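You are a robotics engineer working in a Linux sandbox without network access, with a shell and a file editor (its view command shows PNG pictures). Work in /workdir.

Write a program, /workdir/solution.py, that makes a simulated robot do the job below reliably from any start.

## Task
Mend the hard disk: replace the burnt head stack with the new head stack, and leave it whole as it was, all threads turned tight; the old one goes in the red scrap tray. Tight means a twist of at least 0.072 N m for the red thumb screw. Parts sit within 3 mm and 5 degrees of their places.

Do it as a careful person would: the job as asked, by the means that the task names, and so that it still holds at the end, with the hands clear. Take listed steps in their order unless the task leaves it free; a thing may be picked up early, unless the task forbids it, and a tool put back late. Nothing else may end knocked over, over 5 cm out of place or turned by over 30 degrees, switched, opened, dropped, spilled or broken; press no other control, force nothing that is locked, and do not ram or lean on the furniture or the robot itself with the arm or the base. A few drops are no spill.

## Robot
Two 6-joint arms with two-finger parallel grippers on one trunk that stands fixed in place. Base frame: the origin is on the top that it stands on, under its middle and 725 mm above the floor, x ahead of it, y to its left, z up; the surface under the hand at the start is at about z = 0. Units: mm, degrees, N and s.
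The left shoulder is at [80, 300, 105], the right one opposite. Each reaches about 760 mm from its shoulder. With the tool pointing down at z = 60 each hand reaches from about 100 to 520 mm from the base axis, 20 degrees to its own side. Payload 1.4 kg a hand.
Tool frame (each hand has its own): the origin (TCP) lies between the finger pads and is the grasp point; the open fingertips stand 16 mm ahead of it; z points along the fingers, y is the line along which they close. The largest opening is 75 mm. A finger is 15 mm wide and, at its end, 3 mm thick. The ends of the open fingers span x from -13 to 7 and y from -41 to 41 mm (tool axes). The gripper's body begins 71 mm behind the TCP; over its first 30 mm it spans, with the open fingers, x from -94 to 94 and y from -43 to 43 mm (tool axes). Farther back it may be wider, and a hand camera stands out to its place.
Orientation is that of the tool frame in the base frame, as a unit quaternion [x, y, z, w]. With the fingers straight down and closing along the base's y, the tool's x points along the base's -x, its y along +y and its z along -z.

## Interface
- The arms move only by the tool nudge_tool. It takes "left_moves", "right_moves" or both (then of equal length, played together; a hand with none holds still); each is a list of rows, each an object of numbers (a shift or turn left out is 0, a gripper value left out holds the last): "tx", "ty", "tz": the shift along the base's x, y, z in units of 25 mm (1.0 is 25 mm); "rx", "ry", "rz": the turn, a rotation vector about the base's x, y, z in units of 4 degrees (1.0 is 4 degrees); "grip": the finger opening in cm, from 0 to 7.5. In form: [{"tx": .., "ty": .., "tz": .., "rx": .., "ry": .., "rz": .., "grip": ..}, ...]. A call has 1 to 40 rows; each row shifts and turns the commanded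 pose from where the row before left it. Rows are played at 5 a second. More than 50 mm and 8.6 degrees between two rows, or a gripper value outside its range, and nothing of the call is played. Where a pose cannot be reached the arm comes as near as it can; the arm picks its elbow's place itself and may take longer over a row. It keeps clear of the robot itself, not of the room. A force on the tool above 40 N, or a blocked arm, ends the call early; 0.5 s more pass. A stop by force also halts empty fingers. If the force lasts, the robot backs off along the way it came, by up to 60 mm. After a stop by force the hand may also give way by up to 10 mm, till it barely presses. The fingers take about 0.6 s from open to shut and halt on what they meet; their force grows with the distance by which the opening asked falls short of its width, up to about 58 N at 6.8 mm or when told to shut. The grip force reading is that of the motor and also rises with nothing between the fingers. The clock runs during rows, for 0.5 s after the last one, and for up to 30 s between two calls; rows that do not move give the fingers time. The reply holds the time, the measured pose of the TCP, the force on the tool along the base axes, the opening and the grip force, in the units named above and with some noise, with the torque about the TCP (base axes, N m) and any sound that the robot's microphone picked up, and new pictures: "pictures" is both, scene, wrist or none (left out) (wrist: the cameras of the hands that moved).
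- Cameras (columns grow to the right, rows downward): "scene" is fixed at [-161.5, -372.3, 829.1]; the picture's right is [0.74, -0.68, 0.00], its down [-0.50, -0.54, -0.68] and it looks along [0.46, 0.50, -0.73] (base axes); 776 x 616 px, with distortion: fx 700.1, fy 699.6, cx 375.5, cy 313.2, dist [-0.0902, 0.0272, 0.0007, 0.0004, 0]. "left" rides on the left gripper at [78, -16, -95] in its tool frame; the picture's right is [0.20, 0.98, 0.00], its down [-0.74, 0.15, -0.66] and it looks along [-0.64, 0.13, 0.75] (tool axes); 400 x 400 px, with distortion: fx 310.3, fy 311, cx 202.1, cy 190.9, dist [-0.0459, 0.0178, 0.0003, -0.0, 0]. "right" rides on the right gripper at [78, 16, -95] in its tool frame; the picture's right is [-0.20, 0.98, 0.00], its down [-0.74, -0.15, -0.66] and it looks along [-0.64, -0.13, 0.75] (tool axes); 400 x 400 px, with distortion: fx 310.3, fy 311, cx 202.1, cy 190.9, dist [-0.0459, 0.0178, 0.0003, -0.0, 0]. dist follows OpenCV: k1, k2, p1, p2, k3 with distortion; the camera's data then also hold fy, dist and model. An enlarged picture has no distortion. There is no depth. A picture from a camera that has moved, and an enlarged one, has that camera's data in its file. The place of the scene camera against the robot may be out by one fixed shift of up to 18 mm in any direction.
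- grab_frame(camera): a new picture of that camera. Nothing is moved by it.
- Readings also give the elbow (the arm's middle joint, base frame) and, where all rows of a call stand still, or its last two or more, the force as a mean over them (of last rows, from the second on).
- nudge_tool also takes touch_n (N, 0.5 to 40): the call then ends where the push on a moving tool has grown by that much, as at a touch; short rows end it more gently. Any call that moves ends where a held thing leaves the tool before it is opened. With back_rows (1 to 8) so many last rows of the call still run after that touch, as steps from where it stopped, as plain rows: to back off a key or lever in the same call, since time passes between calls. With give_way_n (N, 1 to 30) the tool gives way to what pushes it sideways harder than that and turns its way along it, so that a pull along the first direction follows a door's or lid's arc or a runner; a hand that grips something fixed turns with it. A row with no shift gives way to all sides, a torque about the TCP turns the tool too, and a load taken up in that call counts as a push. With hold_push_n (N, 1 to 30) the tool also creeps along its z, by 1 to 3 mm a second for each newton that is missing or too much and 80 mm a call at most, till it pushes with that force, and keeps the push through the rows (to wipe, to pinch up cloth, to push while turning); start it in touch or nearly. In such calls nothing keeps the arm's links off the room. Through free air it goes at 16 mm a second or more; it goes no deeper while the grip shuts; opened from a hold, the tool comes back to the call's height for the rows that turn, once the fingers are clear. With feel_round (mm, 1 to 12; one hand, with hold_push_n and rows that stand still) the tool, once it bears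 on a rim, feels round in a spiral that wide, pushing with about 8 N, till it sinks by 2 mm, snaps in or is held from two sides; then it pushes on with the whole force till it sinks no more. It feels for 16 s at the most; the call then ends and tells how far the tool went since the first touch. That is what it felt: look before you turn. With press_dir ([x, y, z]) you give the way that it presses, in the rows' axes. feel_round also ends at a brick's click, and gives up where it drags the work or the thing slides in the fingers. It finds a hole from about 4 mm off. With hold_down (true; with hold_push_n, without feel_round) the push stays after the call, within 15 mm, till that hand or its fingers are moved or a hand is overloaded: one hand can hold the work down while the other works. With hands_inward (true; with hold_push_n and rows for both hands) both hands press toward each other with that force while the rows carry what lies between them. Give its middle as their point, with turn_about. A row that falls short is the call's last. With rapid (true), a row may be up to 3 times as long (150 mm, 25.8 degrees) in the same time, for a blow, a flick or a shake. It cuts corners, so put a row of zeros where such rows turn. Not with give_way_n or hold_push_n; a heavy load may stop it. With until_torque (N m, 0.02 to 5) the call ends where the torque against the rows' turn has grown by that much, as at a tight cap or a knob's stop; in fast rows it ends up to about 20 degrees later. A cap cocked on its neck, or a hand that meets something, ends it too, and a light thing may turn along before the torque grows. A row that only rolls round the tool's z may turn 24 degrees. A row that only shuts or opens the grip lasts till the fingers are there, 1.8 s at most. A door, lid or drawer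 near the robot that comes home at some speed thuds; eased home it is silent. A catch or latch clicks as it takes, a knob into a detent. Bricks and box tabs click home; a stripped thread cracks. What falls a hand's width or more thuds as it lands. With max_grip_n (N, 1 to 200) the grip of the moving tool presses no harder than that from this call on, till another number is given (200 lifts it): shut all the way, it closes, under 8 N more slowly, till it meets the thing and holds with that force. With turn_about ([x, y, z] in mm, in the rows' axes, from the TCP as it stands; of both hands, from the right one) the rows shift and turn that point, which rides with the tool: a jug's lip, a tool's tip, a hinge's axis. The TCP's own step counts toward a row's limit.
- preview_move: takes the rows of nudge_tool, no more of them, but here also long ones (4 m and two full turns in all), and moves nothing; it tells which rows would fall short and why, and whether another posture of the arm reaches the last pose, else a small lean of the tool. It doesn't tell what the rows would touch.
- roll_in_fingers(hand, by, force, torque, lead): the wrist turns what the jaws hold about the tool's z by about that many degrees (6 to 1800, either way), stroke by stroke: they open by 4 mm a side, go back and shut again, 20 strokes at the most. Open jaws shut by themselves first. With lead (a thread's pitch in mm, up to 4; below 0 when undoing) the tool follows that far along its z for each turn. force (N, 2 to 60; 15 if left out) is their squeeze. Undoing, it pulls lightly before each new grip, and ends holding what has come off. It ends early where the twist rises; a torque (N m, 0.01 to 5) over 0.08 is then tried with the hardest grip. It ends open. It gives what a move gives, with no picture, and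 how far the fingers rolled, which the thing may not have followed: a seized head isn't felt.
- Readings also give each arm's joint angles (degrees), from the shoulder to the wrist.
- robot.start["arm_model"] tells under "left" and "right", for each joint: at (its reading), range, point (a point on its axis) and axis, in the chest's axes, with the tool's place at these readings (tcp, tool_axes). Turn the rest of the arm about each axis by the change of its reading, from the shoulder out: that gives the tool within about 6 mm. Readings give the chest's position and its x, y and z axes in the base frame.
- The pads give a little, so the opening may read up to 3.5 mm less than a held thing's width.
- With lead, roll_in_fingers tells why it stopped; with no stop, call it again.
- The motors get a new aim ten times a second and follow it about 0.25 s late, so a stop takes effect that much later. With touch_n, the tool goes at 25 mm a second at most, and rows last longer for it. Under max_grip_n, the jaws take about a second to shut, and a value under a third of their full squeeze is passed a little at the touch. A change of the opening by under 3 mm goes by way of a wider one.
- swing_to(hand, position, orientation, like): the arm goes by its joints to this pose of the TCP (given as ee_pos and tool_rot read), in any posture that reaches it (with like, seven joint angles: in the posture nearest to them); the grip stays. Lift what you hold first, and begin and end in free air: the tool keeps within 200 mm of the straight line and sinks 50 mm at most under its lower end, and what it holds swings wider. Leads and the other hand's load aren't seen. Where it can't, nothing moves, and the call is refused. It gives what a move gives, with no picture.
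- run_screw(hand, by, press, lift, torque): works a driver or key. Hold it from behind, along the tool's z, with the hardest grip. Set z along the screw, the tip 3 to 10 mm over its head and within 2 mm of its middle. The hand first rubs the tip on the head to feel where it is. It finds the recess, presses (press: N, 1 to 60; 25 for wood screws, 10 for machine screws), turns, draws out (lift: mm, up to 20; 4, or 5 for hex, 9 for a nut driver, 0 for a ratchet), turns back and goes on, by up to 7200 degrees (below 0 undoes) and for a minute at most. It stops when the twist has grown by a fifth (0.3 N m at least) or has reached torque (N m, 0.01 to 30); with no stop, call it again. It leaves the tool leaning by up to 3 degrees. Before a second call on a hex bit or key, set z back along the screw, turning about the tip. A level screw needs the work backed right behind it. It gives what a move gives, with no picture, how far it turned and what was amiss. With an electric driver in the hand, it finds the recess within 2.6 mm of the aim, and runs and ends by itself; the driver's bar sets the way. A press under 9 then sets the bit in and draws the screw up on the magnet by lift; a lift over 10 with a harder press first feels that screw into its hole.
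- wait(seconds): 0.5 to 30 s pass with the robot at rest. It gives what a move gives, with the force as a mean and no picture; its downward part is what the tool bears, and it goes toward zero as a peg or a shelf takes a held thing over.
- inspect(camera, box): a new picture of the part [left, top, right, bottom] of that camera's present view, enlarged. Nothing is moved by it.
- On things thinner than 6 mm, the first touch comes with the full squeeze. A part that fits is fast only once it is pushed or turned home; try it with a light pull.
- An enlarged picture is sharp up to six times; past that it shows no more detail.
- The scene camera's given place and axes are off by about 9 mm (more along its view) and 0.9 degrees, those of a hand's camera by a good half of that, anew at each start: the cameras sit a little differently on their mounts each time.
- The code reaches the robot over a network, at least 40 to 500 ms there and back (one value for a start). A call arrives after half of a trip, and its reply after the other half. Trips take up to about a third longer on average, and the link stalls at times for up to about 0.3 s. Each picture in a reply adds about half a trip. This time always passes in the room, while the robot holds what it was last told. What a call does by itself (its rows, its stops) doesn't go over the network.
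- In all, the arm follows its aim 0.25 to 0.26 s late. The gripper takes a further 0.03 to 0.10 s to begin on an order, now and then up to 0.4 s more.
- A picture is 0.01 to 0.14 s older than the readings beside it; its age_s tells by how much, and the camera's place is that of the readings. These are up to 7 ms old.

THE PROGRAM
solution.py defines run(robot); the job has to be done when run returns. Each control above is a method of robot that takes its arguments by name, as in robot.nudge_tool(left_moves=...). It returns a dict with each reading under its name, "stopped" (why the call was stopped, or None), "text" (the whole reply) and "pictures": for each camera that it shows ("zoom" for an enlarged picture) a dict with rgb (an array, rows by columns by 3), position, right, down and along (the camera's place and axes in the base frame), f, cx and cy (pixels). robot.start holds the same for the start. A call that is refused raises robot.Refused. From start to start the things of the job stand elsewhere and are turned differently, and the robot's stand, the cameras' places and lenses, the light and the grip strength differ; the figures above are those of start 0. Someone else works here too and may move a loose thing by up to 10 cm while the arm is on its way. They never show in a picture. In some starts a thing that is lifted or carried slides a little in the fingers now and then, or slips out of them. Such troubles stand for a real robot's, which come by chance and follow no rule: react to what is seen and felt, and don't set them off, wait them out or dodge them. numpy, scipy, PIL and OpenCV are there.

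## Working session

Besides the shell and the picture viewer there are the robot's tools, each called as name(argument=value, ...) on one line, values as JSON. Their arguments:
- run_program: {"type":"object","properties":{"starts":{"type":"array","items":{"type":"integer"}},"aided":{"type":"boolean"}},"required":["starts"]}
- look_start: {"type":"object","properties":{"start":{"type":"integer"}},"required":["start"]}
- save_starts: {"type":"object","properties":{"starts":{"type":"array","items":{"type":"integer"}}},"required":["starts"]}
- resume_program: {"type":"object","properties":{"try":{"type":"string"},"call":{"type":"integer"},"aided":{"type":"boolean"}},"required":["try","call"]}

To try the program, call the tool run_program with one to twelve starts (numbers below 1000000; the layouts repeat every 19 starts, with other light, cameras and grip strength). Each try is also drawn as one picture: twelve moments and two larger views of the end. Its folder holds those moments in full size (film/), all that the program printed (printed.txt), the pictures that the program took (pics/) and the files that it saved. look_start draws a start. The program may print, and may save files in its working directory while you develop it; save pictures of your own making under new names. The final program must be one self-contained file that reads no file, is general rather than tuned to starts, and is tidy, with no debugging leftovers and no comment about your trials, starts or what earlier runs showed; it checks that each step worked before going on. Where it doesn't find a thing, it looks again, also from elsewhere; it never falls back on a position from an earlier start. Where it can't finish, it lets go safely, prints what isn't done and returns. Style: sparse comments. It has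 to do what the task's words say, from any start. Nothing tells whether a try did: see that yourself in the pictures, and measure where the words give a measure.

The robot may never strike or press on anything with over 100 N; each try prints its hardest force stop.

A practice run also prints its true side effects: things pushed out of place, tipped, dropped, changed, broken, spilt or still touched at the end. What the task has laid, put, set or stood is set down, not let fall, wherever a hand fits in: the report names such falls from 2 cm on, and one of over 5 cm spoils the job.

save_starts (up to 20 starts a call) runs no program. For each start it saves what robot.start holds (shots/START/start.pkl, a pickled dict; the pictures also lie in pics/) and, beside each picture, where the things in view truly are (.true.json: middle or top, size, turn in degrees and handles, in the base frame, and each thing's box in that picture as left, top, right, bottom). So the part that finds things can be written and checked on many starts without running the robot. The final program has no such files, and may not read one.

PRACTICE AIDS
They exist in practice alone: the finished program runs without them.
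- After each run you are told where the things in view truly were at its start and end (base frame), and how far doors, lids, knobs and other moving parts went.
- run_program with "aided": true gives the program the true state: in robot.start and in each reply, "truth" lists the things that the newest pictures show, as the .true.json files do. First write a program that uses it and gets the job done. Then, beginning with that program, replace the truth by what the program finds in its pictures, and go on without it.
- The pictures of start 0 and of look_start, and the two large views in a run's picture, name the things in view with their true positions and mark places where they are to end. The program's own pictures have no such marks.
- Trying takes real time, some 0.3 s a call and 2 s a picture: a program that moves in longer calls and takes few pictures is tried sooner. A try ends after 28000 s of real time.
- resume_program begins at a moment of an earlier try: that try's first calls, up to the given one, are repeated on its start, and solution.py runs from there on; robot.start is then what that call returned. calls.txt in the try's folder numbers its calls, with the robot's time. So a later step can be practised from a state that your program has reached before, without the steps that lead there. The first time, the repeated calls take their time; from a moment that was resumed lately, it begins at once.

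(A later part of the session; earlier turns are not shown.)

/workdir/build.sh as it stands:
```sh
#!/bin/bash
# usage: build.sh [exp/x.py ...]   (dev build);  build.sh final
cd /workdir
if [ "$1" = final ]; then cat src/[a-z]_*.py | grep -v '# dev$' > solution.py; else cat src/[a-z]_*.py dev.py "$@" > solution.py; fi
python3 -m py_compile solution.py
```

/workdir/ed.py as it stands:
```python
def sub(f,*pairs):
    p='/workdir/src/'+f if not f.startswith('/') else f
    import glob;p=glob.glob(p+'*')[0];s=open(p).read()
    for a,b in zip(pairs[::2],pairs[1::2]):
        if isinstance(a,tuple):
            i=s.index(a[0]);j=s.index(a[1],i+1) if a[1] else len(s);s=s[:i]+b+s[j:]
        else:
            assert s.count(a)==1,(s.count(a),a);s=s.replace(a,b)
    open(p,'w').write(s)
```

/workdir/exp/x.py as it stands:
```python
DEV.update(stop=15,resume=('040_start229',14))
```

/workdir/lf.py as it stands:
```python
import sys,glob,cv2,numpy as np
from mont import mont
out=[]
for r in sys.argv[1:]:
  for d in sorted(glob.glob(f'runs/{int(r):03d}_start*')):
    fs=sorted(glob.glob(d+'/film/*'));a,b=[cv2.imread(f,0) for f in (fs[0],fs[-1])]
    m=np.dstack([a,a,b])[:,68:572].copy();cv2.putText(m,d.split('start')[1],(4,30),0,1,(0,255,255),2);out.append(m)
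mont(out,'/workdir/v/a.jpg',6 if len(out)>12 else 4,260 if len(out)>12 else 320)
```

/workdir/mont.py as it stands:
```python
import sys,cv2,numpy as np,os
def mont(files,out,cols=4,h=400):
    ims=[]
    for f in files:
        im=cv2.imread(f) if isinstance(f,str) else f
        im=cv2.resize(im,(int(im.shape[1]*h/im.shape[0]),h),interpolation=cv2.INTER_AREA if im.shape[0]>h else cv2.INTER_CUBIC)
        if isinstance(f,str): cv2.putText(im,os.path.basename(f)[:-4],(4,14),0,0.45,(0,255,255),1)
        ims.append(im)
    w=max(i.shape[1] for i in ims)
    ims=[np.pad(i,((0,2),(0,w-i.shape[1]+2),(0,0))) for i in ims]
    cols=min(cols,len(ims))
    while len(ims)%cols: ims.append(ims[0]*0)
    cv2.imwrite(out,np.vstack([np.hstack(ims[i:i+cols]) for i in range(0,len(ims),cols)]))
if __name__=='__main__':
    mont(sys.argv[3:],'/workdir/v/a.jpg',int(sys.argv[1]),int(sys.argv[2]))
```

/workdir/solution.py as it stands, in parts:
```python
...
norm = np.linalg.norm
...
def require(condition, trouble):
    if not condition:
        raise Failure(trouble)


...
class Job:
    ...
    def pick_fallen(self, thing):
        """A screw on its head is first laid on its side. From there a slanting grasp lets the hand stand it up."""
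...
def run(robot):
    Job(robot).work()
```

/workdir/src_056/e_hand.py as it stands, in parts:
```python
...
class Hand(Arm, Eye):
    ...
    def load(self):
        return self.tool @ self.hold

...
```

View /workdir/v/m408.jpg

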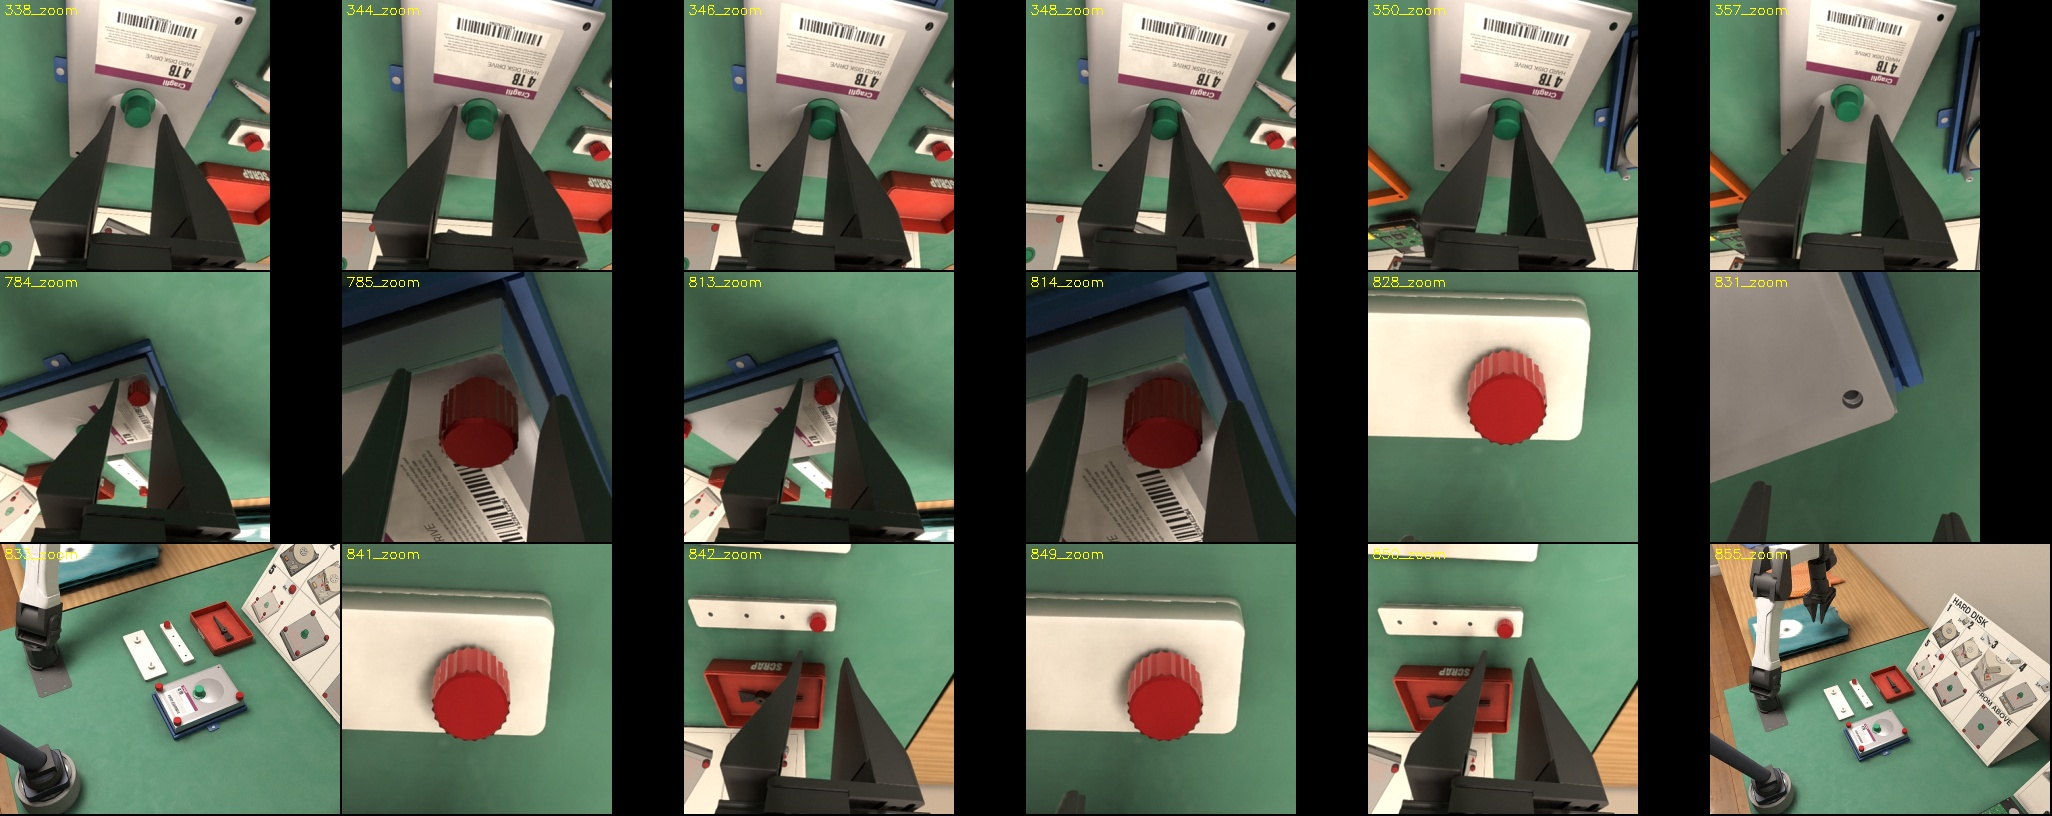

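```bash
cd /workdir && sed -n 286,335p runs/056_start408/calls.txt | awk '{printf "%s:%s:%s ", $1,$2,substr($4,1,3)}'; echo; python3 mont.py 6 300 $(for n in 88 89 90 91 92 93 94 95 96 97 98 99; do sed -n ${n}p /tmp/z.txt; done) && cp v/a.jpg v/m408b.jpg; for n in 88 89 90 91 92 93 94 95 96 97 98; do f=$(sed -n ${n}p /tmp/z.txt); python3 -c "
import json,sys;d=json.load(open('${f%.png}.json'));print('$(basename $f)',d.get('position'))"; done; python3 - <<'EOF'
L=[l.split() for l in open('/workdir/runs/056_start408/calls.txt')]
k=0
for l in L:
    if l[3]=='inspect':
        k+=1
        if 80<=k<=92: print(k,l[0],l[1],end=' | ')
EOF
```

```text
286:602.2:ins 287:602.6:ins 288:609.1:nud 289:609.2:ins 290:614.8:nud 291:620.5:nud 292:620.5:ins 293:623.3:nud 294:623.4:ins 295:624.4:swi 296:625.8:nud 297:627.2:nud 298:628.6:nud 299:631.4:nud 300:631.5:ins 301:632.8:nud 302:632.9:ins 303:635.8:nud 304:635.9:ins 305:640.2:nud 306:640.3:ins 307:642.7:nud 308:645.1:nud 309:646.4:nud 310:647.2:swi 311:650.0:nud 312:651.1:nud 313:651.2:ins 314:654.1:nud 315:654.2:ins 316:660.9:nud 317:661.0:ins 318:671.9:nud 319:672.0:ins 320:675.4:nud 321:675.5:ins 322:679.6:nud 323:679.8:ins 324:685.3:nud 325:689.9:nud 326:690.0:ins 327:691.2:nud 328:697.1:nud 329:697.2:ins 330:698.2:swi 331:700.4:nud 332:700.5:ins 333:703.5:nud 334:703.6:ins 335:705.1:nud 
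329_zoom.png [236.7, 91.9, 184.2]
330_zoom.png [236.7, 92.0, 184.2]
332_zoom.png [53.9, -433.2, 782.8]
336_zoom.png [223.8, 32.8, 176.1]
338_zoom.png [221.9, 33.7, 157.0]
344_zoom.png [224.7, 32.6, 146.6]
346_zoom.png [224.8, 32.5, 146.6]
348_zoom.png [223.8, 32.6, 162.6]
350_zoom.png [169.9, -81.0, 158.9]
357_zoom.png [171.0, -81.2, 154.0]
360_zoom.png [183.1, -148.1, 193.6]
80 264 561.9 | 81 268 567.2 | 82 271 573.1 | 83 274 586.0 | 84 276 588.5 | 85 278 591.5 | 86 284 601.2 | 87 285 601.6 | 88 286 602.2 | 89 287 602.6 | 90 289 609.2 | 91 292 620.5 | 92 294 623.4 | 
```

```bash
cd /workdir && python3 mont.py 6 300 $(for n in 80 81 82 83 84 85 86 87 88 89 90 91; do sed -n ${n}p /tmp/z.txt; done) && cp v/a.jpg v/m408c.jpg
```

```text
(no output)
```

View /workdir/v/m408c.jpg

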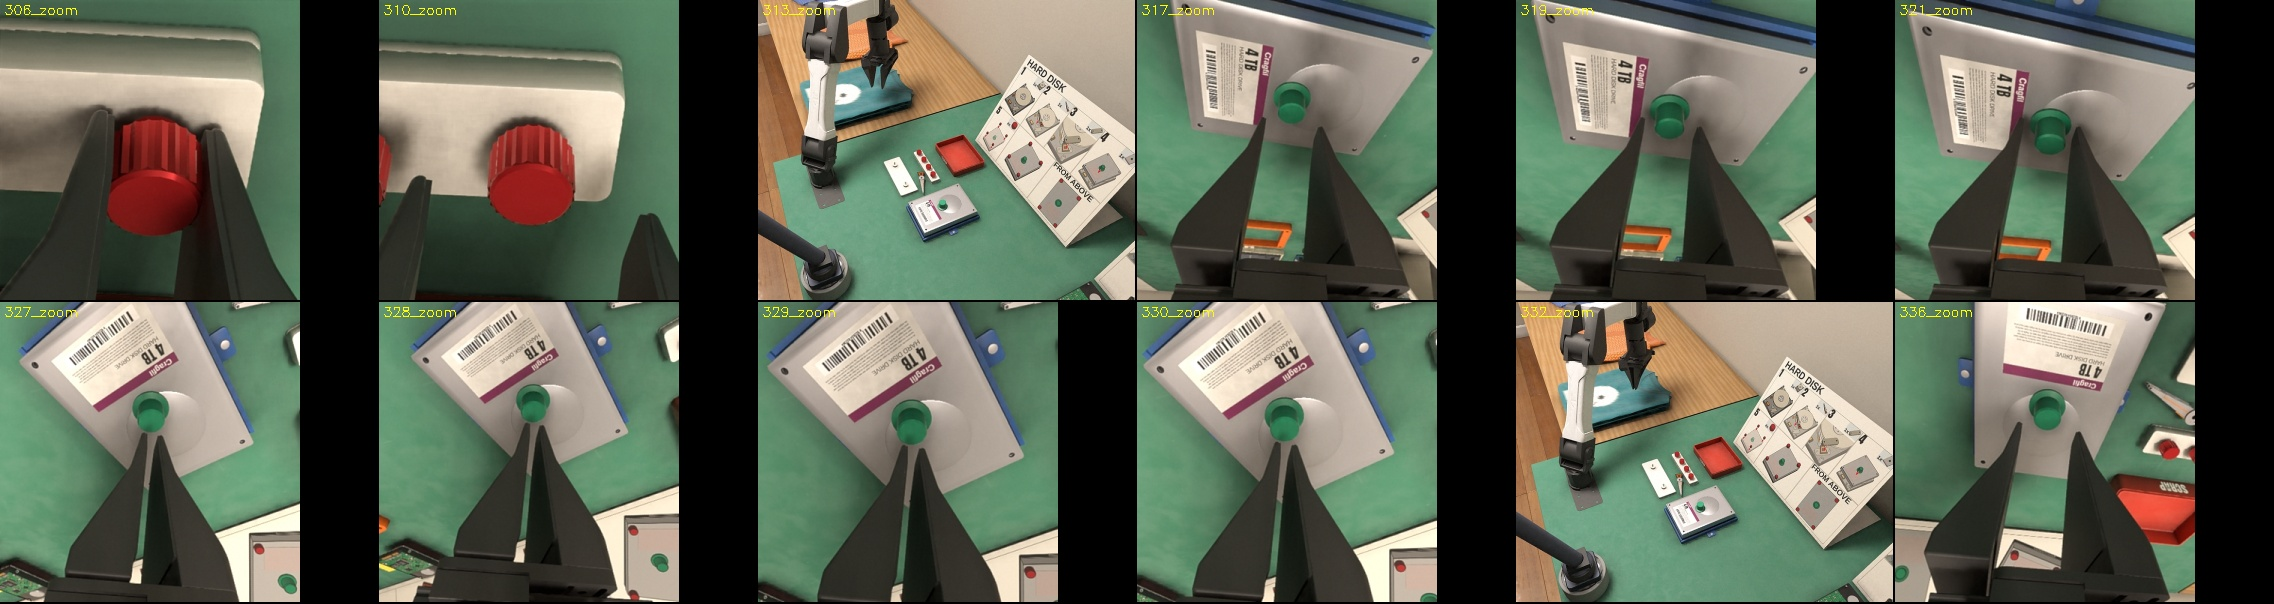

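```bash
cd /workdir && python3 - <<'EOF'
from ed import sub
sub('f_', '''            else:
                self.pick_fallen(thing)
''', '''            else:
                require(self.failures, f"the {thing.name} is not seen in the holder")
                self.pick_fallen(thing)
''')
EOF
./build.sh final && python3 -m py_compile solution.py && diff solution_056.py.keep solution.py; grep -n -A4 "^def require" solution.py; cp solution.py solution_057.py.keep
```

```text
1673a1674
>                 require(self.failures, f"the {thing.name} is not seen in the holder")
542:def require(condition, trouble):
543-    if not condition:
544-        raise Failure(trouble)
545-
546-
```

run_program(starts=[513,518,521,522,523,524,525,528,530,531,534,539])

```text
start 513: the program ran to its end; ended at 1937 s after 866 calls; force stops 0; side effects: none; picture: runs/057_start513/film.png
truly, at the start (base frame, mm): new head stack middle [102.0, 44.0, 7.0], turned 82.0 degrees; hard disk cover middle [260.0, 0.0, 32.0], turned -90.0 degrees; red thumb screw middle [194.0, 44.0, 34.0], turned -90.0 degrees; red thumb screw middle [326.0, 43.0, 34.0], turned -90.0 degrees; red thumb screw middle [194.0, -43.0, 34.0], turned -90.0 degrees; red thumb screw middle [326.0, -44.0, 34.0], turned -90.0 degrees; red scrap tray top [395.0, 160.0, 4.0], turned -90.0 degrees; slim laptop drive middle [415.0, -350.0, 23.0], turned -90.0 degrees; drive rest middle [415.0, -350.0, 9.0], turned -90.0 degrees; red scrap tray middle [395.0, 160.0, 12.0], turned -90.0 degrees; yellow shock pad middle [410.0, -445.0, 3.0], turned -96.0 degrees; orange sealing frame middle [252.0, -355.0, 7.0], turned -88.0 degrees; screw holder middle [290.0, 165.0, 6.0], turned -90.0 degrees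; head stack stand middle [208.0, 165.0, 12.0], turned -90.0 degrees; bridge board middle [390.0, -520.0, 8.0], turned -85.0 degrees; rugged case shell middle [260.0, -520.0, 23.0], turned -90.0 degrees
truly, at the end (base frame, mm): hard disk cover middle [260.0, 0.0, 32.0], turned -90.0 degrees; red thumb screw middle [194.0, 44.0, 34.0], turned -5.0 degrees; red thumb screw middle [326.0, 44.0, 34.0], turned -40.0 degrees; red thumb screw middle [194.0, -43.0, 34.0], turned 33.0 degrees; red thumb screw middle [326.0, -43.0, 34.0], turned 58.0 degrees; burnt head stack middle [394.0, 157.0, 11.0], turned -68.0 degrees; red scrap tray top [395.0, 160.0, 4.0], turned -90.0 degrees; rugged case shell middle [260.0, -520.0, 23.0], turned -90.0 degrees; bridge board middle [390.0, -520.0, 8.0], turned -85.0 degrees; yellow shock pad middle [410.0, -445.0, 3.0], turned -96.0 degrees; rugged case lid middle [252.0, -685.0, 6.0], turned -92.0 degrees; orange sealing frame middle [252.0, -355.0, 7.0], turned -88.0 degrees; folded teal t-shirt middle [224.0, 578.0, 29.0], turned -89.0 degrees; slim laptop drive middle [415.0, -350.0, 23.0], turned -90.0 degrees; drive rest middle [415.0, -350.0, 9.0], turned -90.0 degrees; portable drive leaflet middle [584.0, -520.0, 133.0], turned -90.0 degrees
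The disk is mended.

start 518: the program ran to its end; ended at 1828 s after 831 calls; force stops 0; side effects: none; picture: runs/057_start518/film.png
truly, at the start (base frame, mm): new head stack middle [118.0, 5.0, 7.0], turned 165.0 degrees; hard disk cover middle [310.0, 50.0, 32.0], turned -90.0 degrees; red thumb screw middle [244.0, 94.0, 34.0], turned -90.0 degrees; red thumb screw middle [376.0, 93.0, 34.0], turned -90.0 degrees; red thumb screw middle [244.0, 7.0, 34.0], turned -90.0 degrees; red thumb screw middle [376.0, 6.0, 34.0], turned -90.0 degrees; red scrap tray top [445.0, 210.0, 4.0], turned -90.0 degrees; slim laptop drive middle [465.0, -300.0, 23.0], turned -90.0 degrees; red scrap tray middle [445.0, 210.0, 12.0], turned -90.0 degrees; screw holder middle [340.0, 215.0, 6.0], turned -90.0 degrees; orange sealing frame middle [302.0, -305.0, 7.0], turned -88.0 degrees; yellow shock pad middle [460.0, -395.0, 3.0], turned -96.0 degrees; head stack stand middle [258.0, 215.0, 12.0], turned -90.0 degrees; bridge board middle [440.0, -470.0, 8.0], turned -85.0 degrees; rugged case shell middle [310.0, -470.0, 23.0], turned -90.0 degrees; hard disk body middle [310.0, 50.0, 17.0], turned -90.0 degrees
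truly, at the end (base frame, mm): hard disk cover middle [311.0, 51.0, 32.0], turned -90.0 degrees; red thumb screw middle [244.0, 94.0, 34.0], turned -1.0 degrees; red thumb screw middle [376.0, 94.0, 34.0], turned -46.0 degrees; red thumb screw middle [244.0, 7.0, 34.0], turned 48.0 degrees; red thumb screw middle [376.0, 7.0, 34.0], turned 51.0 degrees; burnt head stack middle [442.0, 206.0, 11.0], turned -69.0 degrees; red scrap tray top [445.0, 210.0, 4.0], turned -90.0 degrees; folded teal t-shirt middle [274.0, 628.0, 29.0], turned -89.0 degrees; rugged case shell middle [310.0, -470.0, 23.0], turned -90.0 degrees; folded teal t-shirt middle [281.0, 631.0, 9.0], turned -91.0 degrees; rugged case lid middle [302.0, -635.0, 6.0], turned -92.0 degrees; bridge board middle [440.0, -470.0, 8.0], turned -85.0 degrees; orange sealing frame middle [302.0, -305.0, 7.0], turned -88.0 degrees; slim laptop drive middle [465.0, -300.0, 23.0], turned -90.0 degrees; portable drive leaflet middle [634.0, -470.0, 133.0], turned -90.0 degrees; screw holder middle [339.0, 215.0, 6.0], turned -90.0 degrees
The disk is mended.

start 521: the program ran to its end; ended at 1951 s after 865 calls; force stops 0; side effects: none; picture: runs/057_start521/film.png
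truly, at the start (base frame, mm): new head stack middle [312.0, 300.0, 9.0], turned 88.0 degrees; hard disk cover middle [310.0, 100.0, 32.0], turned -90.0 degrees; red thumb screw middle [244.0, 144.0, 34.0], turned -90.0 degrees; red thumb screw middle [376.0, 143.0, 34.0], turned -90.0 degrees; red thumb screw middle [244.0, 57.0, 34.0], turned -90.0 degrees; red thumb screw middle [376.0, 56.0, 34.0], turned -90.0 degrees; red scrap tray top [445.0, 260.0, 4.0], turned -90.0 degrees; red scrap tray middle [445.0, 260.0, 12.0], turned -90.0 degrees; screw holder middle [340.0, 265.0, 6.0], turned -90.0 degrees; slim laptop drive middle [465.0, -250.0, 23.0], turned -90.0 degrees; yellow shock pad middle [460.0, -345.0, 3.0], turned -96.0 degrees; orange sealing frame middle [302.0, -255.0, 7.0], turned -88.0 degrees; bridge board middle [440.0, -420.0, 8.0], turned -85.0 degrees; head stack stand middle [258.0, 265.0, 12.0], turned -90.0 degrees; rugged case shell middle [310.0, -420.0, 23.0], turned -90.0 degrees; hard disk body middle [310.0, 100.0, 17.0], turned -90.0 degrees
truly, at the end (base frame, mm): new head stack middle [270.0, 102.0, 22.0], turned -91.0 degrees; hard disk cover middle [309.0, 99.0, 32.0], turned -90.0 degrees; red thumb screw middle [244.0, 144.0, 34.0], turned -33.0 degrees; red thumb screw middle [376.0, 143.0, 34.0], turned -28.0 degrees; red thumb screw middle [244.0, 57.0, 34.0], turned 54.0 degrees; red thumb screw middle [376.0, 56.0, 34.0], turned 73.0 degrees; burnt head stack middle [445.0, 255.0, 11.0], turned -69.0 degrees; red scrap tray top [445.0, 260.0, 4.0], turned -90.0 degrees; rugged case lid middle [302.0, -585.0, 6.0], turned -92.0 degrees; rugged case shell middle [310.0, -420.0, 23.0], turned -90.0 degrees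; folded teal t-shirt middle [274.0, 678.0, 29.0], turned -89.0 degrees; folded teal t-shirt middle [281.0, 681.0, 9.0], turned -91.0 degrees; bridge board middle [440.0, -420.0, 8.0], turned -85.0 degrees; screw holder middle [339.0, 264.0, 6.0], turned -90.0 degrees; head stack stand middle [258.0, 265.0, 12.0], turned -90.0 degrees; orange sealing frame middle [302.0, -255.0, 7.0], turned -88.0 degrees
The disk is mended.

start 522: the program ran to its end; ended at 1887 s after 865 calls; force stops 0; side effects: none; picture: runs/057_start522/film.png
truly, at the start (base frame, mm): new head stack middle [307.0, 166.0, 7.0], turned 92.0 degrees; hard disk cover middle [310.0, 50.0, 32.0], turned -90.0 degrees; red thumb screw middle [244.0, 94.0, 34.0], turned -90.0 degrees; red thumb screw middle [376.0, 93.0, 34.0], turned -90.0 degrees; red thumb screw middle [244.0, 7.0, 34.0], turned -90.0 degrees; red thumb screw middle [376.0, 6.0, 34.0], turned -90.0 degrees; red scrap tray top [445.0, 210.0, 4.0], turned -90.0 degrees; slim laptop drive middle [465.0, -300.0, 23.0], turned -90.0 degrees; red scrap tray middle [445.0, 210.0, 12.0], turned -90.0 degrees; screw holder middle [340.0, 215.0, 6.0], turned -90.0 degrees; orange sealing frame middle [302.0, -305.0, 7.0], turned -88.0 degrees; yellow shock pad middle [460.0, -395.0, 3.0], turned -96.0 degrees; head stack stand middle [258.0, 215.0, 12.0], turned -90.0 degrees; bridge board middle [440.0, -470.0, 8.0], turned -85.0 degrees; rugged case shell middle [310.0, -470.0, 23.0], turned -90.0 degrees; hard disk body middle [310.0, 50.0, 17.0], turned -90.0 degrees
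truly, at the end (base frame, mm): hard disk cover middle [310.0, 50.0, 32.0], turned -90.0 degrees; red thumb screw middle [244.0, 94.0, 34.0], turned -1.0 degrees; red thumb screw middle [376.0, 93.0, 34.0], turned -37.0 degrees; red thumb screw middle [244.0, 7.0, 34.0], turned 48.0 degrees; red thumb screw middle [376.0, 6.0, 34.0], turned 60.0 degrees; burnt head stack middle [441.0, 206.0, 11.0], turned -70.0 degrees; red scrap tray top [445.0, 210.0, 4.0], turned -90.0 degrees; rugged case shell middle [310.0, -470.0, 23.0], turned -90.0 degrees; folded teal t-shirt middle [274.0, 628.0, 29.0], turned -89.0 degrees; folded teal t-shirt middle [281.0, 631.0, 9.0], turned -91.0 degrees; rugged case lid middle [302.0, -635.0, 6.0], turned -92.0 degrees; bridge board middle [440.0, -470.0, 8.0], turned -85.0 degrees; yellow shock pad middle [460.0, -395.0, 3.0], turned -96.0 degrees; orange sealing frame middle [302.0, -305.0, 7.0], turned -88.0 degrees; slim laptop drive middle [465.0, -300.0, 23.0], turned -90.0 degrees; screw holder middle [335.0, 217.0, 6.0], turned -89.0 degrees
The disk is mended.

start 523: the program ran to its end; ended at 1879 s after 948 calls; force stops 0; side effects: none; picture: runs/057_start523/film.png
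truly, at the start (base frame, mm): new head stack middle [412.0, -51.0, 7.0], turned -128.0 degrees; hard disk cover middle [260.0, 0.0, 32.0], turned -90.0 degrees; red thumb screw middle [194.0, 44.0, 34.0], turned -90.0 degrees; red thumb screw middle [326.0, 43.0, 34.0], turned -90.0 degrees; red thumb screw middle [194.0, -43.0, 34.0], turned -90.0 degrees; red thumb screw middle [326.0, -44.0, 34.0], turned -90.0 degrees; red scrap tray top [395.0, 160.0, 4.0], turned -90.0 degrees; slim laptop drive middle [415.0, -350.0, 23.0], turned -90.0 degrees; drive rest middle [415.0, -350.0, 9.0], turned -90.0 degrees; red scrap tray middle [395.0, 160.0, 12.0], turned -90.0 degrees; yellow shock pad middle [410.0, -445.0, 3.0], turned -96.0 degrees; orange sealing frame middle [252.0, -355.0, 7.0], turned -88.0 degrees; screw holder middle [290.0, 165.0, 6.0], turned -90.0 degrees; head stack stand middle [208.0, 165.0, 12.0], turned -90.0 degrees; bridge board middle [390.0, -520.0, 8.0], turned -85.0 degrees; hard disk leaflet middle [570.0, -62.0, 133.0], turned -89.0 degrees
truly, at the end (base frame, mm): hard disk cover middle [260.0, 0.0, 32.0], turned -90.0 degrees; red thumb screw middle [194.0, 44.0, 34.0], turned -2.0 degrees; red thumb screw middle [326.0, 43.0, 34.0], turned -29.0 degrees; red thumb screw middle [194.0, -43.0, 34.0], turned 59.0 degrees; red thumb screw middle [326.0, -44.0, 34.0], turned 54.0 degrees; red scrap tray top [395.0, 160.0, 4.0], turned -90.0 degrees; folded teal t-shirt middle [224.0, 578.0, 29.0], turned -89.0 degrees; rugged case shell middle [260.0, -520.0, 23.0], turned -90.0 degrees; bridge board middle [390.0, -520.0, 8.0], turned -85.0 degrees; yellow shock pad middle [410.0, -445.0, 3.0], turned -96.0 degrees; rugged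 case lid middle [252.0, -685.0, 6.0], turned -92.0 degrees; orange sealing frame middle [252.0, -355.0, 7.0], turned -88.0 degrees; slim laptop drive middle [415.0, -350.0, 23.0], turned -90.0 degrees; drive rest middle [415.0, -350.0, 9.0], turned -90.0 degrees; portable drive leaflet middle [584.0, -520.0, 133.0], turned -90.0 degrees
Trouble in the step 'lay the new head stack ready': the new head stack is not seen where it was.
The disk is mended.

start 524: the program ran to its end; ended at 1884 s after 830 calls; force stops 0; side effects: none; picture: runs/057_start524/film.png
truly, at the start (base frame, mm): new head stack middle [379.0, 244.0, 19.0], turned -10.0 degrees; hard disk cover middle [310.0, 50.0, 32.0], turned -90.0 degrees; red thumb screw middle [244.0, 94.0, 34.0], turned -90.0 degrees; red thumb screw middle [376.0, 93.0, 34.0], turned -90.0 degrees; red thumb screw middle [244.0, 7.0, 34.0], turned -90.0 degrees; red thumb screw middle [376.0, 6.0, 34.0], turned -90.0 degrees; red scrap tray top [470.0, 121.0, 4.0], turned 90.0 degrees; screw holder middle [386.0, 256.0, 6.0], turned -88.0 degrees; slim laptop drive middle [465.0, -300.0, 23.0], turned -90.0 degrees; orange sealing frame middle [302.0, -305.0, 7.0], turned -88.0 degrees; yellow shock pad middle [460.0, -395.0, 3.0], turned -96.0 degrees; head stack stand middle [258.0, 215.0, 12.0], turned -90.0 degrees; red scrap tray middle [470.0, 121.0, 12.0], turned 90.0 degrees; bridge board middle [440.0, -470.0, 8.0], turned -85.0 degrees; rugged case shell middle [310.0, -470.0, 23.0], turned -90.0 degrees; hard disk body middle [310.0, 50.0, 17.0], turned -90.0 degrees
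truly, at the end (base frame, mm): new head stack middle [270.0, 52.0, 22.0], turned -91.0 degrees; hard disk cover middle [310.0, 50.0, 32.0], turned -90.0 degrees; red thumb screw middle [244.0, 94.0, 34.0], turned 1.0 degrees; red thumb screw middle [376.0, 93.0, 34.0], turned -25.0 degrees; red thumb screw middle [244.0, 7.0, 34.0], turned 56.0 degrees; red thumb screw middle [376.0, 6.0, 34.0], turned 60.0 degrees; burnt head stack middle [473.0, 123.0, 11.0], turned 111.0 degrees; red scrap tray top [470.0, 121.0, 4.0], turned 90.0 degrees; rugged case shell middle [310.0, -470.0, 23.0], turned -90.0 degrees; folded teal t-shirt middle [274.0, 628.0, 29.0], turned -89.0 degrees; folded teal t-shirt middle [281.0, 631.0, 9.0], turned -91.0 degrees; rugged case lid middle [302.0, -635.0, 6.0], turned -92.0 degrees; bridge board middle [440.0, -470.0, 8.0], turned -85.0 degrees; yellow shock pad middle [460.0, -395.0, 3.0], turned -96.0 degrees; orange sealing frame middle [302.0, -305.0, 7.0], turned -88.0 degrees; slim laptop drive middle [465.0, -300.0, 23.0], turned -90.0 degrees
The disk is mended.

start 525: the program ran to its end; ended at 1972 s after 862 calls; force stops 0; side effects: none; picture: runs/057_start525/film.png
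truly, at the start (base frame, mm): new head stack middle [345.0, -75.0, 7.0], turned 109.0 degrees; hard disk cover middle [260.0, 50.0, 32.0], turned -90.0 degrees; red thumb screw middle [194.0, 94.0, 34.0], turned -90.0 degrees; red thumb screw middle [326.0, 93.0, 34.0], turned -90.0 degrees; red thumb screw middle [194.0, 7.0, 34.0], turned -90.0 degrees; red thumb screw middle [326.0, 6.0, 34.0], turned -90.0 degrees; red scrap tray top [395.0, 210.0, 4.0], turned -90.0 degrees; slim laptop drive middle [415.0, -300.0, 23.0], turned -90.0 degrees; red scrap tray middle [395.0, 210.0, 12.0], turned -90.0 degrees; yellow shock pad middle [410.0, -395.0, 3.0], turned -96.0 degrees; screw holder middle [290.0, 215.0, 6.0], turned -90.0 degrees; orange sealing frame middle [252.0, -305.0, 7.0], turned -88.0 degrees; bridge board middle [390.0, -470.0, 8.0], turned -85.0 degrees; head stack stand middle [208.0, 215.0, 12.0], turned -90.0 degrees; portable drive leaflet middle [584.0, -470.0, 133.0], turned -90.0 degrees; hard disk body middle [260.0, 50.0, 17.0], turned -90.0 degrees
truly, at the end (base frame, mm): hard disk cover middle [259.0, 50.0, 32.0], turned -90.0 degrees; red thumb screw middle [194.0, 94.0, 34.0], turned -3.0 degrees; red thumb screw middle [326.0, 93.0, 34.0], turned -35.0 degrees; red thumb screw middle [194.0, 7.0, 34.0], turned 50.0 degrees; red thumb screw middle [326.0, 6.0, 34.0], turned 63.0 degrees; burnt head stack middle [396.0, 206.0, 11.0], turned -69.0 degrees; red scrap tray top [395.0, 210.0, 4.0], turned -90.0 degrees; rugged case shell middle [260.0, -470.0, 23.0], turned -90.0 degrees; folded teal t-shirt middle [224.0, 628.0, 29.0], turned -89.0 degrees; rugged case lid middle [252.0, -635.0, 6.0], turned -92.0 degrees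; bridge board middle [390.0, -470.0, 8.0], turned -85.0 degrees; folded teal t-shirt middle [231.0, 631.0, 9.0], turned -91.0 degrees; orange sealing frame middle [252.0, -305.0, 7.0], turned -88.0 degrees; portable drive leaflet middle [584.0, -470.0, 133.0], turned -90.0 degrees; slim laptop drive middle [415.0, -300.0, 23.0], turned -90.0 degrees; screw holder middle [289.0, 215.0, 6.0], turned -90.0 degrees
The disk is mended.

start 528: the program ran to its end; ended at 1884 s after 846 calls; force stops 0; side effects: none; picture: runs/057_start528/film.png
truly, at the start (base frame, mm): new head stack middle [320.0, -153.0, 7.0], turned 75.0 degrees; hard disk cover middle [260.0, 0.0, 32.0], turned -90.0 degrees; red thumb screw middle [194.0, 44.0, 34.0], turned -90.0 degrees; red thumb screw middle [326.0, 43.0, 34.0], turned -90.0 degrees; red thumb screw middle [194.0, -43.0, 34.0], turned -90.0 degrees; red thumb screw middle [326.0, -44.0, 34.0], turned -90.0 degrees; slim laptop drive middle [415.0, -350.0, 23.0], turned -90.0 degrees; drive rest middle [415.0, -350.0, 9.0], turned -90.0 degrees; red scrap tray middle [395.0, 160.0, 12.0], turned -90.0 degrees; yellow shock pad middle [410.0, -445.0, 3.0], turned -96.0 degrees; orange sealing frame middle [252.0, -355.0, 7.0], turned -88.0 degrees; screw holder middle [290.0, 165.0, 6.0], turned -90.0 degrees; head stack stand middle [208.0, 165.0, 12.0], turned -90.0 degrees; bridge board middle [390.0, -520.0, 8.0], turned -85.0 degrees; rugged case shell middle [260.0, -520.0, 23.0], turned -90.0 degrees; portable drive leaflet middle [584.0, -520.0, 133.0], turned -90.0 degrees
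truly, at the end (base frame, mm): hard disk cover middle [260.0, 0.0, 32.0], turned -90.0 degrees; red thumb screw middle [194.0, 44.0, 34.0], turned -4.0 degrees; red thumb screw middle [326.0, 43.0, 34.0], turned -33.0 degrees; red thumb screw middle [194.0, -43.0, 34.0], turned 62.0 degrees; red thumb screw middle [326.0, -44.0, 34.0], turned 66.0 degrees; burnt head stack middle [392.0, 158.0, 11.0], turned -69.0 degrees; red scrap tray top [395.0, 160.0, 4.0], turned -90.0 degrees; rugged case shell middle [260.0, -520.0, 23.0], turned -90.0 degrees; bridge board middle [390.0, -520.0, 8.0], turned -85.0 degrees; yellow shock pad middle [410.0, -445.0, 3.0], turned -96.0 degrees; rugged case lid middle [252.0, -685.0, 6.0], turned -92.0 degrees; orange sealing frame middle [252.0, -355.0, 7.0], turned -88.0 degrees; folded teal t-shirt middle [224.0, 578.0, 29.0], turned -89.0 degrees; slim laptop drive middle [415.0, -350.0, 23.0], turned -90.0 degrees; drive rest middle [415.0, -350.0, 9.0], turned -90.0 degrees; portable drive leaflet middle [584.0, -520.0, 133.0], turned -90.0 degrees
The disk is mended.

start 530: the program ran to its end; ended at 1952 s after 826 calls; force stops 0; side effects: none; picture: runs/057_start530/film.png
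truly, at the start (base frame, mm): new head stack middle [130.0, 192.0, 9.0], turned -112.0 degrees; hard disk cover middle [260.0, 0.0, 32.0], turned -90.0 degrees; red thumb screw middle [194.0, 44.0, 34.0], turned -90.0 degrees; red thumb screw middle [326.0, 43.0, 34.0], turned -90.0 degrees; red thumb screw middle [194.0, -43.0, 34.0], turned -90.0 degrees; red thumb screw middle [326.0, -44.0, 34.0], turned -90.0 degrees; red scrap tray top [395.0, 160.0, 4.0], turned -90.0 degrees; slim laptop drive middle [415.0, -350.0, 23.0], turned -90.0 degrees; red scrap tray middle [395.0, 160.0, 12.0], turned -90.0 degrees; yellow shock pad middle [410.0, -445.0, 3.0], turned -96.0 degrees; orange sealing frame middle [252.0, -355.0, 7.0], turned -88.0 degrees; screw holder middle [290.0, 165.0, 6.0], turned -90.0 degrees; hard disk leaflet middle [571.0, 98.0, 133.0], turned -92.0 degrees; portable drive leaflet middle [584.0, -520.0, 133.0], turned -90.0 degrees; head stack stand middle [167.0, 143.0, 12.0], turned -95.0 degrees; hard disk body middle [260.0, 0.0, 17.0], turned -90.0 degrees
truly, at the end (base frame, mm): hard disk cover middle [260.0, 0.0, 32.0], turned -90.0 degrees; red thumb screw middle [194.0, 44.0, 34.0], turned 2.0 degrees; red thumb screw middle [326.0, 43.0, 34.0], turned -35.0 degrees; red thumb screw middle [194.0, -43.0, 34.0], turned 60.0 degrees; red thumb screw middle [326.0, -44.0, 34.0], turned 65.0 degrees; burnt head stack middle [394.0, 157.0, 11.0], turned -69.0 degrees; red scrap tray top [395.0, 160.0, 4.0], turned -90.0 degrees; rugged case shell middle [260.0, -520.0, 23.0], turned -90.0 degrees; folded teal t-shirt middle [224.0, 578.0, 29.0], turned -89.0 degrees; folded teal t-shirt middle [231.0, 581.0, 9.0], turned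 -91.0 degrees; bridge board middle [390.0, -520.0, 8.0], turned -85.0 degrees; yellow shock pad middle [410.0, -445.0, 3.0], turned -96.0 degrees; rugged case lid middle [252.0, -685.0, 6.0], turned -92.0 degrees; slim laptop drive middle [415.0, -350.0, 23.0], turned -90.0 degrees; portable drive leaflet middle [584.0, -520.0, 133.0], turned -90.0 degrees; screw holder middle [289.0, 168.0, 6.0], turned -90.0 degrees
The disk is mended.

start 531: the program ran to its end; ended at 1710 s after 774 calls; force stops 0; side effects: none; picture: runs/057_start531/film.png
truly, at the start (base frame, mm): new head stack middle [115.0, 84.0, 7.0], turned 45.0 degrees; hard disk cover middle [260.0, 100.0, 32.0], turned -90.0 degrees; red thumb screw middle [194.0, 144.0, 34.0], turned -90.0 degrees; red thumb screw middle [326.0, 143.0, 34.0], turned -90.0 degrees; red thumb screw middle [194.0, 57.0, 34.0], turned -90.0 degrees; red thumb screw middle [326.0, 56.0, 34.0], turned -90.0 degrees; red scrap tray top [395.0, 260.0, 4.0], turned -90.0 degrees; slim laptop drive middle [415.0, -250.0, 23.0], turned -90.0 degrees; red scrap tray middle [395.0, 260.0, 12.0], turned -90.0 degrees; yellow shock pad middle [410.0, -345.0, 3.0], turned -96.0 degrees; screw holder middle [290.0, 265.0, 6.0], turned -90.0 degrees; bridge board middle [390.0, -420.0, 8.0], turned -85.0 degrees; orange sealing frame middle [252.0, -255.0, 7.0], turned -88.0 degrees; rugged case shell middle [260.0, -420.0, 23.0], turned -90.0 degrees; head stack stand middle [208.0, 265.0, 12.0], turned -90.0 degrees; portable drive leaflet middle [584.0, -420.0, 133.0], turned -90.0 degrees
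truly, at the end (base frame, mm): hard disk cover middle [261.0, 100.0, 32.0], turned -90.0 degrees; red thumb screw middle [194.0, 144.0, 34.0], turned -9.0 degrees; red thumb screw middle [326.0, 143.0, 34.0], turned -44.0 degrees; red thumb screw middle [194.0, 57.0, 34.0], turned 44.0 degrees; red thumb screw middle [326.0, 56.0, 34.0], turned 62.0 degrees; burnt head stack middle [405.0, 263.0, 11.0], turned 111.0 degrees; red scrap tray top [395.0, 260.0, 4.0], turned -90.0 degrees; rugged case lid middle [252.0, -585.0, 6.0], turned -92.0 degrees; rugged case shell middle [260.0, -420.0, 23.0], turned -90.0 degrees; folded teal t-shirt middle [224.0, 678.0, 29.0], turned -89.0 degrees; bridge board middle [390.0, -420.0, 8.0], turned -85.0 degrees; folded teal t-shirt middle [231.0, 681.0, 9.0], turned -91.0 degrees; yellow shock pad middle [410.0, -345.0, 3.0], turned -96.0 degrees; screw holder middle [289.0, 268.0, 6.0], turned -89.0 degrees; portable drive leaflet middle [584.0, -420.0, 133.0], turned -90.0 degrees; head stack stand middle [208.0, 265.0, 12.0], turned -90.0 degrees
The disk is mended.

start 534: the program ran to its end; ended at 2016 s after 856 calls; force stops 0; side effects: none; picture: runs/057_start534/film.png
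truly, at the start (base frame, mm): new head stack middle [90.0, 79.0, 12.0], turned 1.0 degrees; hard disk cover middle [260.0, 0.0, 32.0], turned -90.0 degrees; red thumb screw middle [194.0, 44.0, 34.0], turned -90.0 degrees; red thumb screw middle [326.0, 43.0, 34.0], turned -90.0 degrees; red thumb screw middle [194.0, -43.0, 34.0], turned -90.0 degrees; red thumb screw middle [326.0, -44.0, 34.0], turned -90.0 degrees; red scrap tray top [403.0, 46.0, 4.0], turned -95.0 degrees; slim laptop drive middle [415.0, -350.0, 23.0], turned -90.0 degrees; yellow shock pad middle [410.0, -445.0, 3.0], turned -96.0 degrees; orange sealing frame middle [252.0, -355.0, 7.0], turned -88.0 degrees; screw holder middle [290.0, 165.0, 6.0], turned -90.0 degrees; red scrap tray middle [403.0, 46.0, 12.0], turned -95.0 degrees; portable drive leaflet middle [584.0, -520.0, 133.0], turned -90.0 degrees; hard disk leaflet middle [589.0, 25.0, 133.0], turned -91.0 degrees; hard disk body middle [260.0, 0.0, 17.0], turned -90.0 degrees; folded teal t-shirt middle [224.0, 578.0, 29.0], turned -89.0 degrees
truly, at the end (base frame, mm): hard disk cover middle [261.0, 0.0, 32.0], turned -90.0 degrees; red thumb screw middle [194.0, 44.0, 34.0], turned -7.0 degrees; red thumb screw middle [326.0, 43.0, 34.0], turned -40.0 degrees; red thumb screw middle [194.0, -43.0, 34.0], turned 57.0 degrees; red thumb screw middle [326.0, -44.0, 34.0], turned 57.0 degrees; burnt head stack middle [401.0, 45.0, 11.0], turned -74.0 degrees; red scrap tray top [403.0, 46.0, 4.0], turned -95.0 degrees; rugged case shell middle [260.0, -520.0, 23.0], turned -90.0 degrees; folded teal t-shirt middle [224.0, 578.0, 29.0], turned -89.0 degrees; bridge board middle [390.0, -520.0, 8.0], turned -85.0 degrees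; folded teal t-shirt middle [231.0, 581.0, 9.0], turned -91.0 degrees; yellow shock pad middle [410.0, -445.0, 3.0], turned -96.0 degrees; rugged case lid middle [252.0, -685.0, 6.0], turned -92.0 degrees; slim laptop drive middle [415.0, -350.0, 23.0], turned -90.0 degrees; portable drive leaflet middle [584.0, -520.0, 133.0], turned -90.0 degrees; screw holder middle [287.0, 166.0, 6.0], turned -90.0 degrees
The disk is mended.

start 539: the program ran to its end; ended at 2191 s after 941 calls; force stops 0; side effects: none; picture: runs/057_start539/film.png
truly, at the start (base frame, mm): new head stack middle [278.0, 132.0, 13.0], turned -90.0 degrees; hard disk cover middle [260.0, 0.0, 32.0], turned -90.0 degrees; red thumb screw middle [194.0, 44.0, 34.0], turned -90.0 degrees; red thumb screw middle [326.0, 43.0, 34.0], turned -90.0 degrees; red thumb screw middle [194.0, -43.0, 34.0], turned -90.0 degrees; red thumb screw middle [326.0, -44.0, 34.0], turned -90.0 degrees; red scrap tray top [395.0, 160.0, 4.0], turned -90.0 degrees; slim laptop drive middle [415.0, -350.0, 23.0], turned -90.0 degrees; drive rest middle [415.0, -350.0, 9.0], turned -90.0 degrees; red scrap tray middle [395.0, 160.0, 12.0], turned -90.0 degrees; yellow shock pad middle [410.0, -445.0, 3.0], turned -96.0 degrees; orange sealing frame middle [252.0, -355.0, 7.0], turned -88.0 degrees; screw holder middle [299.0, 156.0, 6.0], turned -87.0 degrees; head stack stand middle [208.0, 165.0, 12.0], turned -90.0 degrees; bridge board middle [390.0, -520.0, 8.0], turned -85.0 degrees; rugged case shell middle [260.0, -520.0, 23.0], turned -90.0 degrees
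truly, at the end (base frame, mm): hard disk cover middle [261.0, 0.0, 32.0], turned -90.0 degrees; red thumb screw middle [194.0, 44.0, 34.0], turned -8.0 degrees; red thumb screw middle [326.0, 43.0, 34.0], turned -38.0 degrees; red thumb screw middle [194.0, -43.0, 34.0], turned 56.0 degrees; red thumb screw middle [326.0, -44.0, 34.0], turned 39.0 degrees; burnt head stack middle [404.0, 162.0, 11.0], turned 111.0 degrees; red scrap tray top [395.0, 160.0, 4.0], turned -90.0 degrees; rugged case shell middle [260.0, -520.0, 23.0], turned -90.0 degrees; bridge board middle [390.0, -520.0, 8.0], turned -85.0 degrees; yellow shock pad middle [410.0, -445.0, 3.0], turned -96.0 degrees; rugged case lid middle [252.0, -685.0, 6.0], turned -92.0 degrees; orange sealing frame middle [252.0, -355.0, 7.0], turned -88.0 degrees; slim laptop drive middle [415.0, -350.0, 23.0], turned -90.0 degrees; drive rest middle [415.0, -350.0, 9.0], turned -90.0 degrees; portable drive leaflet middle [584.0, -520.0, 133.0], turned -90.0 degrees
The disk is mended.
```

```bash
cd /workdir && python3 lf.py 57 && cp v/a.jpg v/lf57.jpg; cmp solution.py runs/057_start523/solution.py && echo same; python3 - <<'EOF'
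import glob,json,numpy as np,subprocess,re
fs=sorted(glob.glob('/workdir/runs/057_start523/pics/*_zoom.png'),key=lambda f:int(re.findall(r'(\d+)_zoom',f)[0]))
hits=[];early=[]
for i,f in enumerate(fs):
    d=json.load(open(f[:-4]+'.json'))
    p=np.array(d['position']);a=np.array(d.get('along',d.get('looks_along')))
    t=p+a*(10-p[2])/a[2]
    if p[2]<400 and np.linalg.norm(t[:2]-[395,160])<40: hits.append(f)
    if p[2]<400 and i<75 and t[0]>350 and t[1]<60: early.append(f)
print(len(fs),[f[-12:] for f in early],[f[-12:] for f in hits])
subprocess.run(['python3','mont.py','6','300',*early[:8],*hits[-4:]])
EOF
cp v/a.jpg v/m523.jpg
```

```text
same
289 ['003_zoom.png', '004_zoom.png', '047_zoom.png', '054_zoom.png', '060_zoom.png', '061_zoom.png', '062_zoom.png', '063_zoom.png', '064_zoom.png', '066_zoom.png', '067_zoom.png', '079_zoom.png', '094_zoom.png', '098_zoom.png', '105_zoom.png', '111_zoom.png'] ['163_zoom.png', '766_zoom.png', '770_zoom.png']
```

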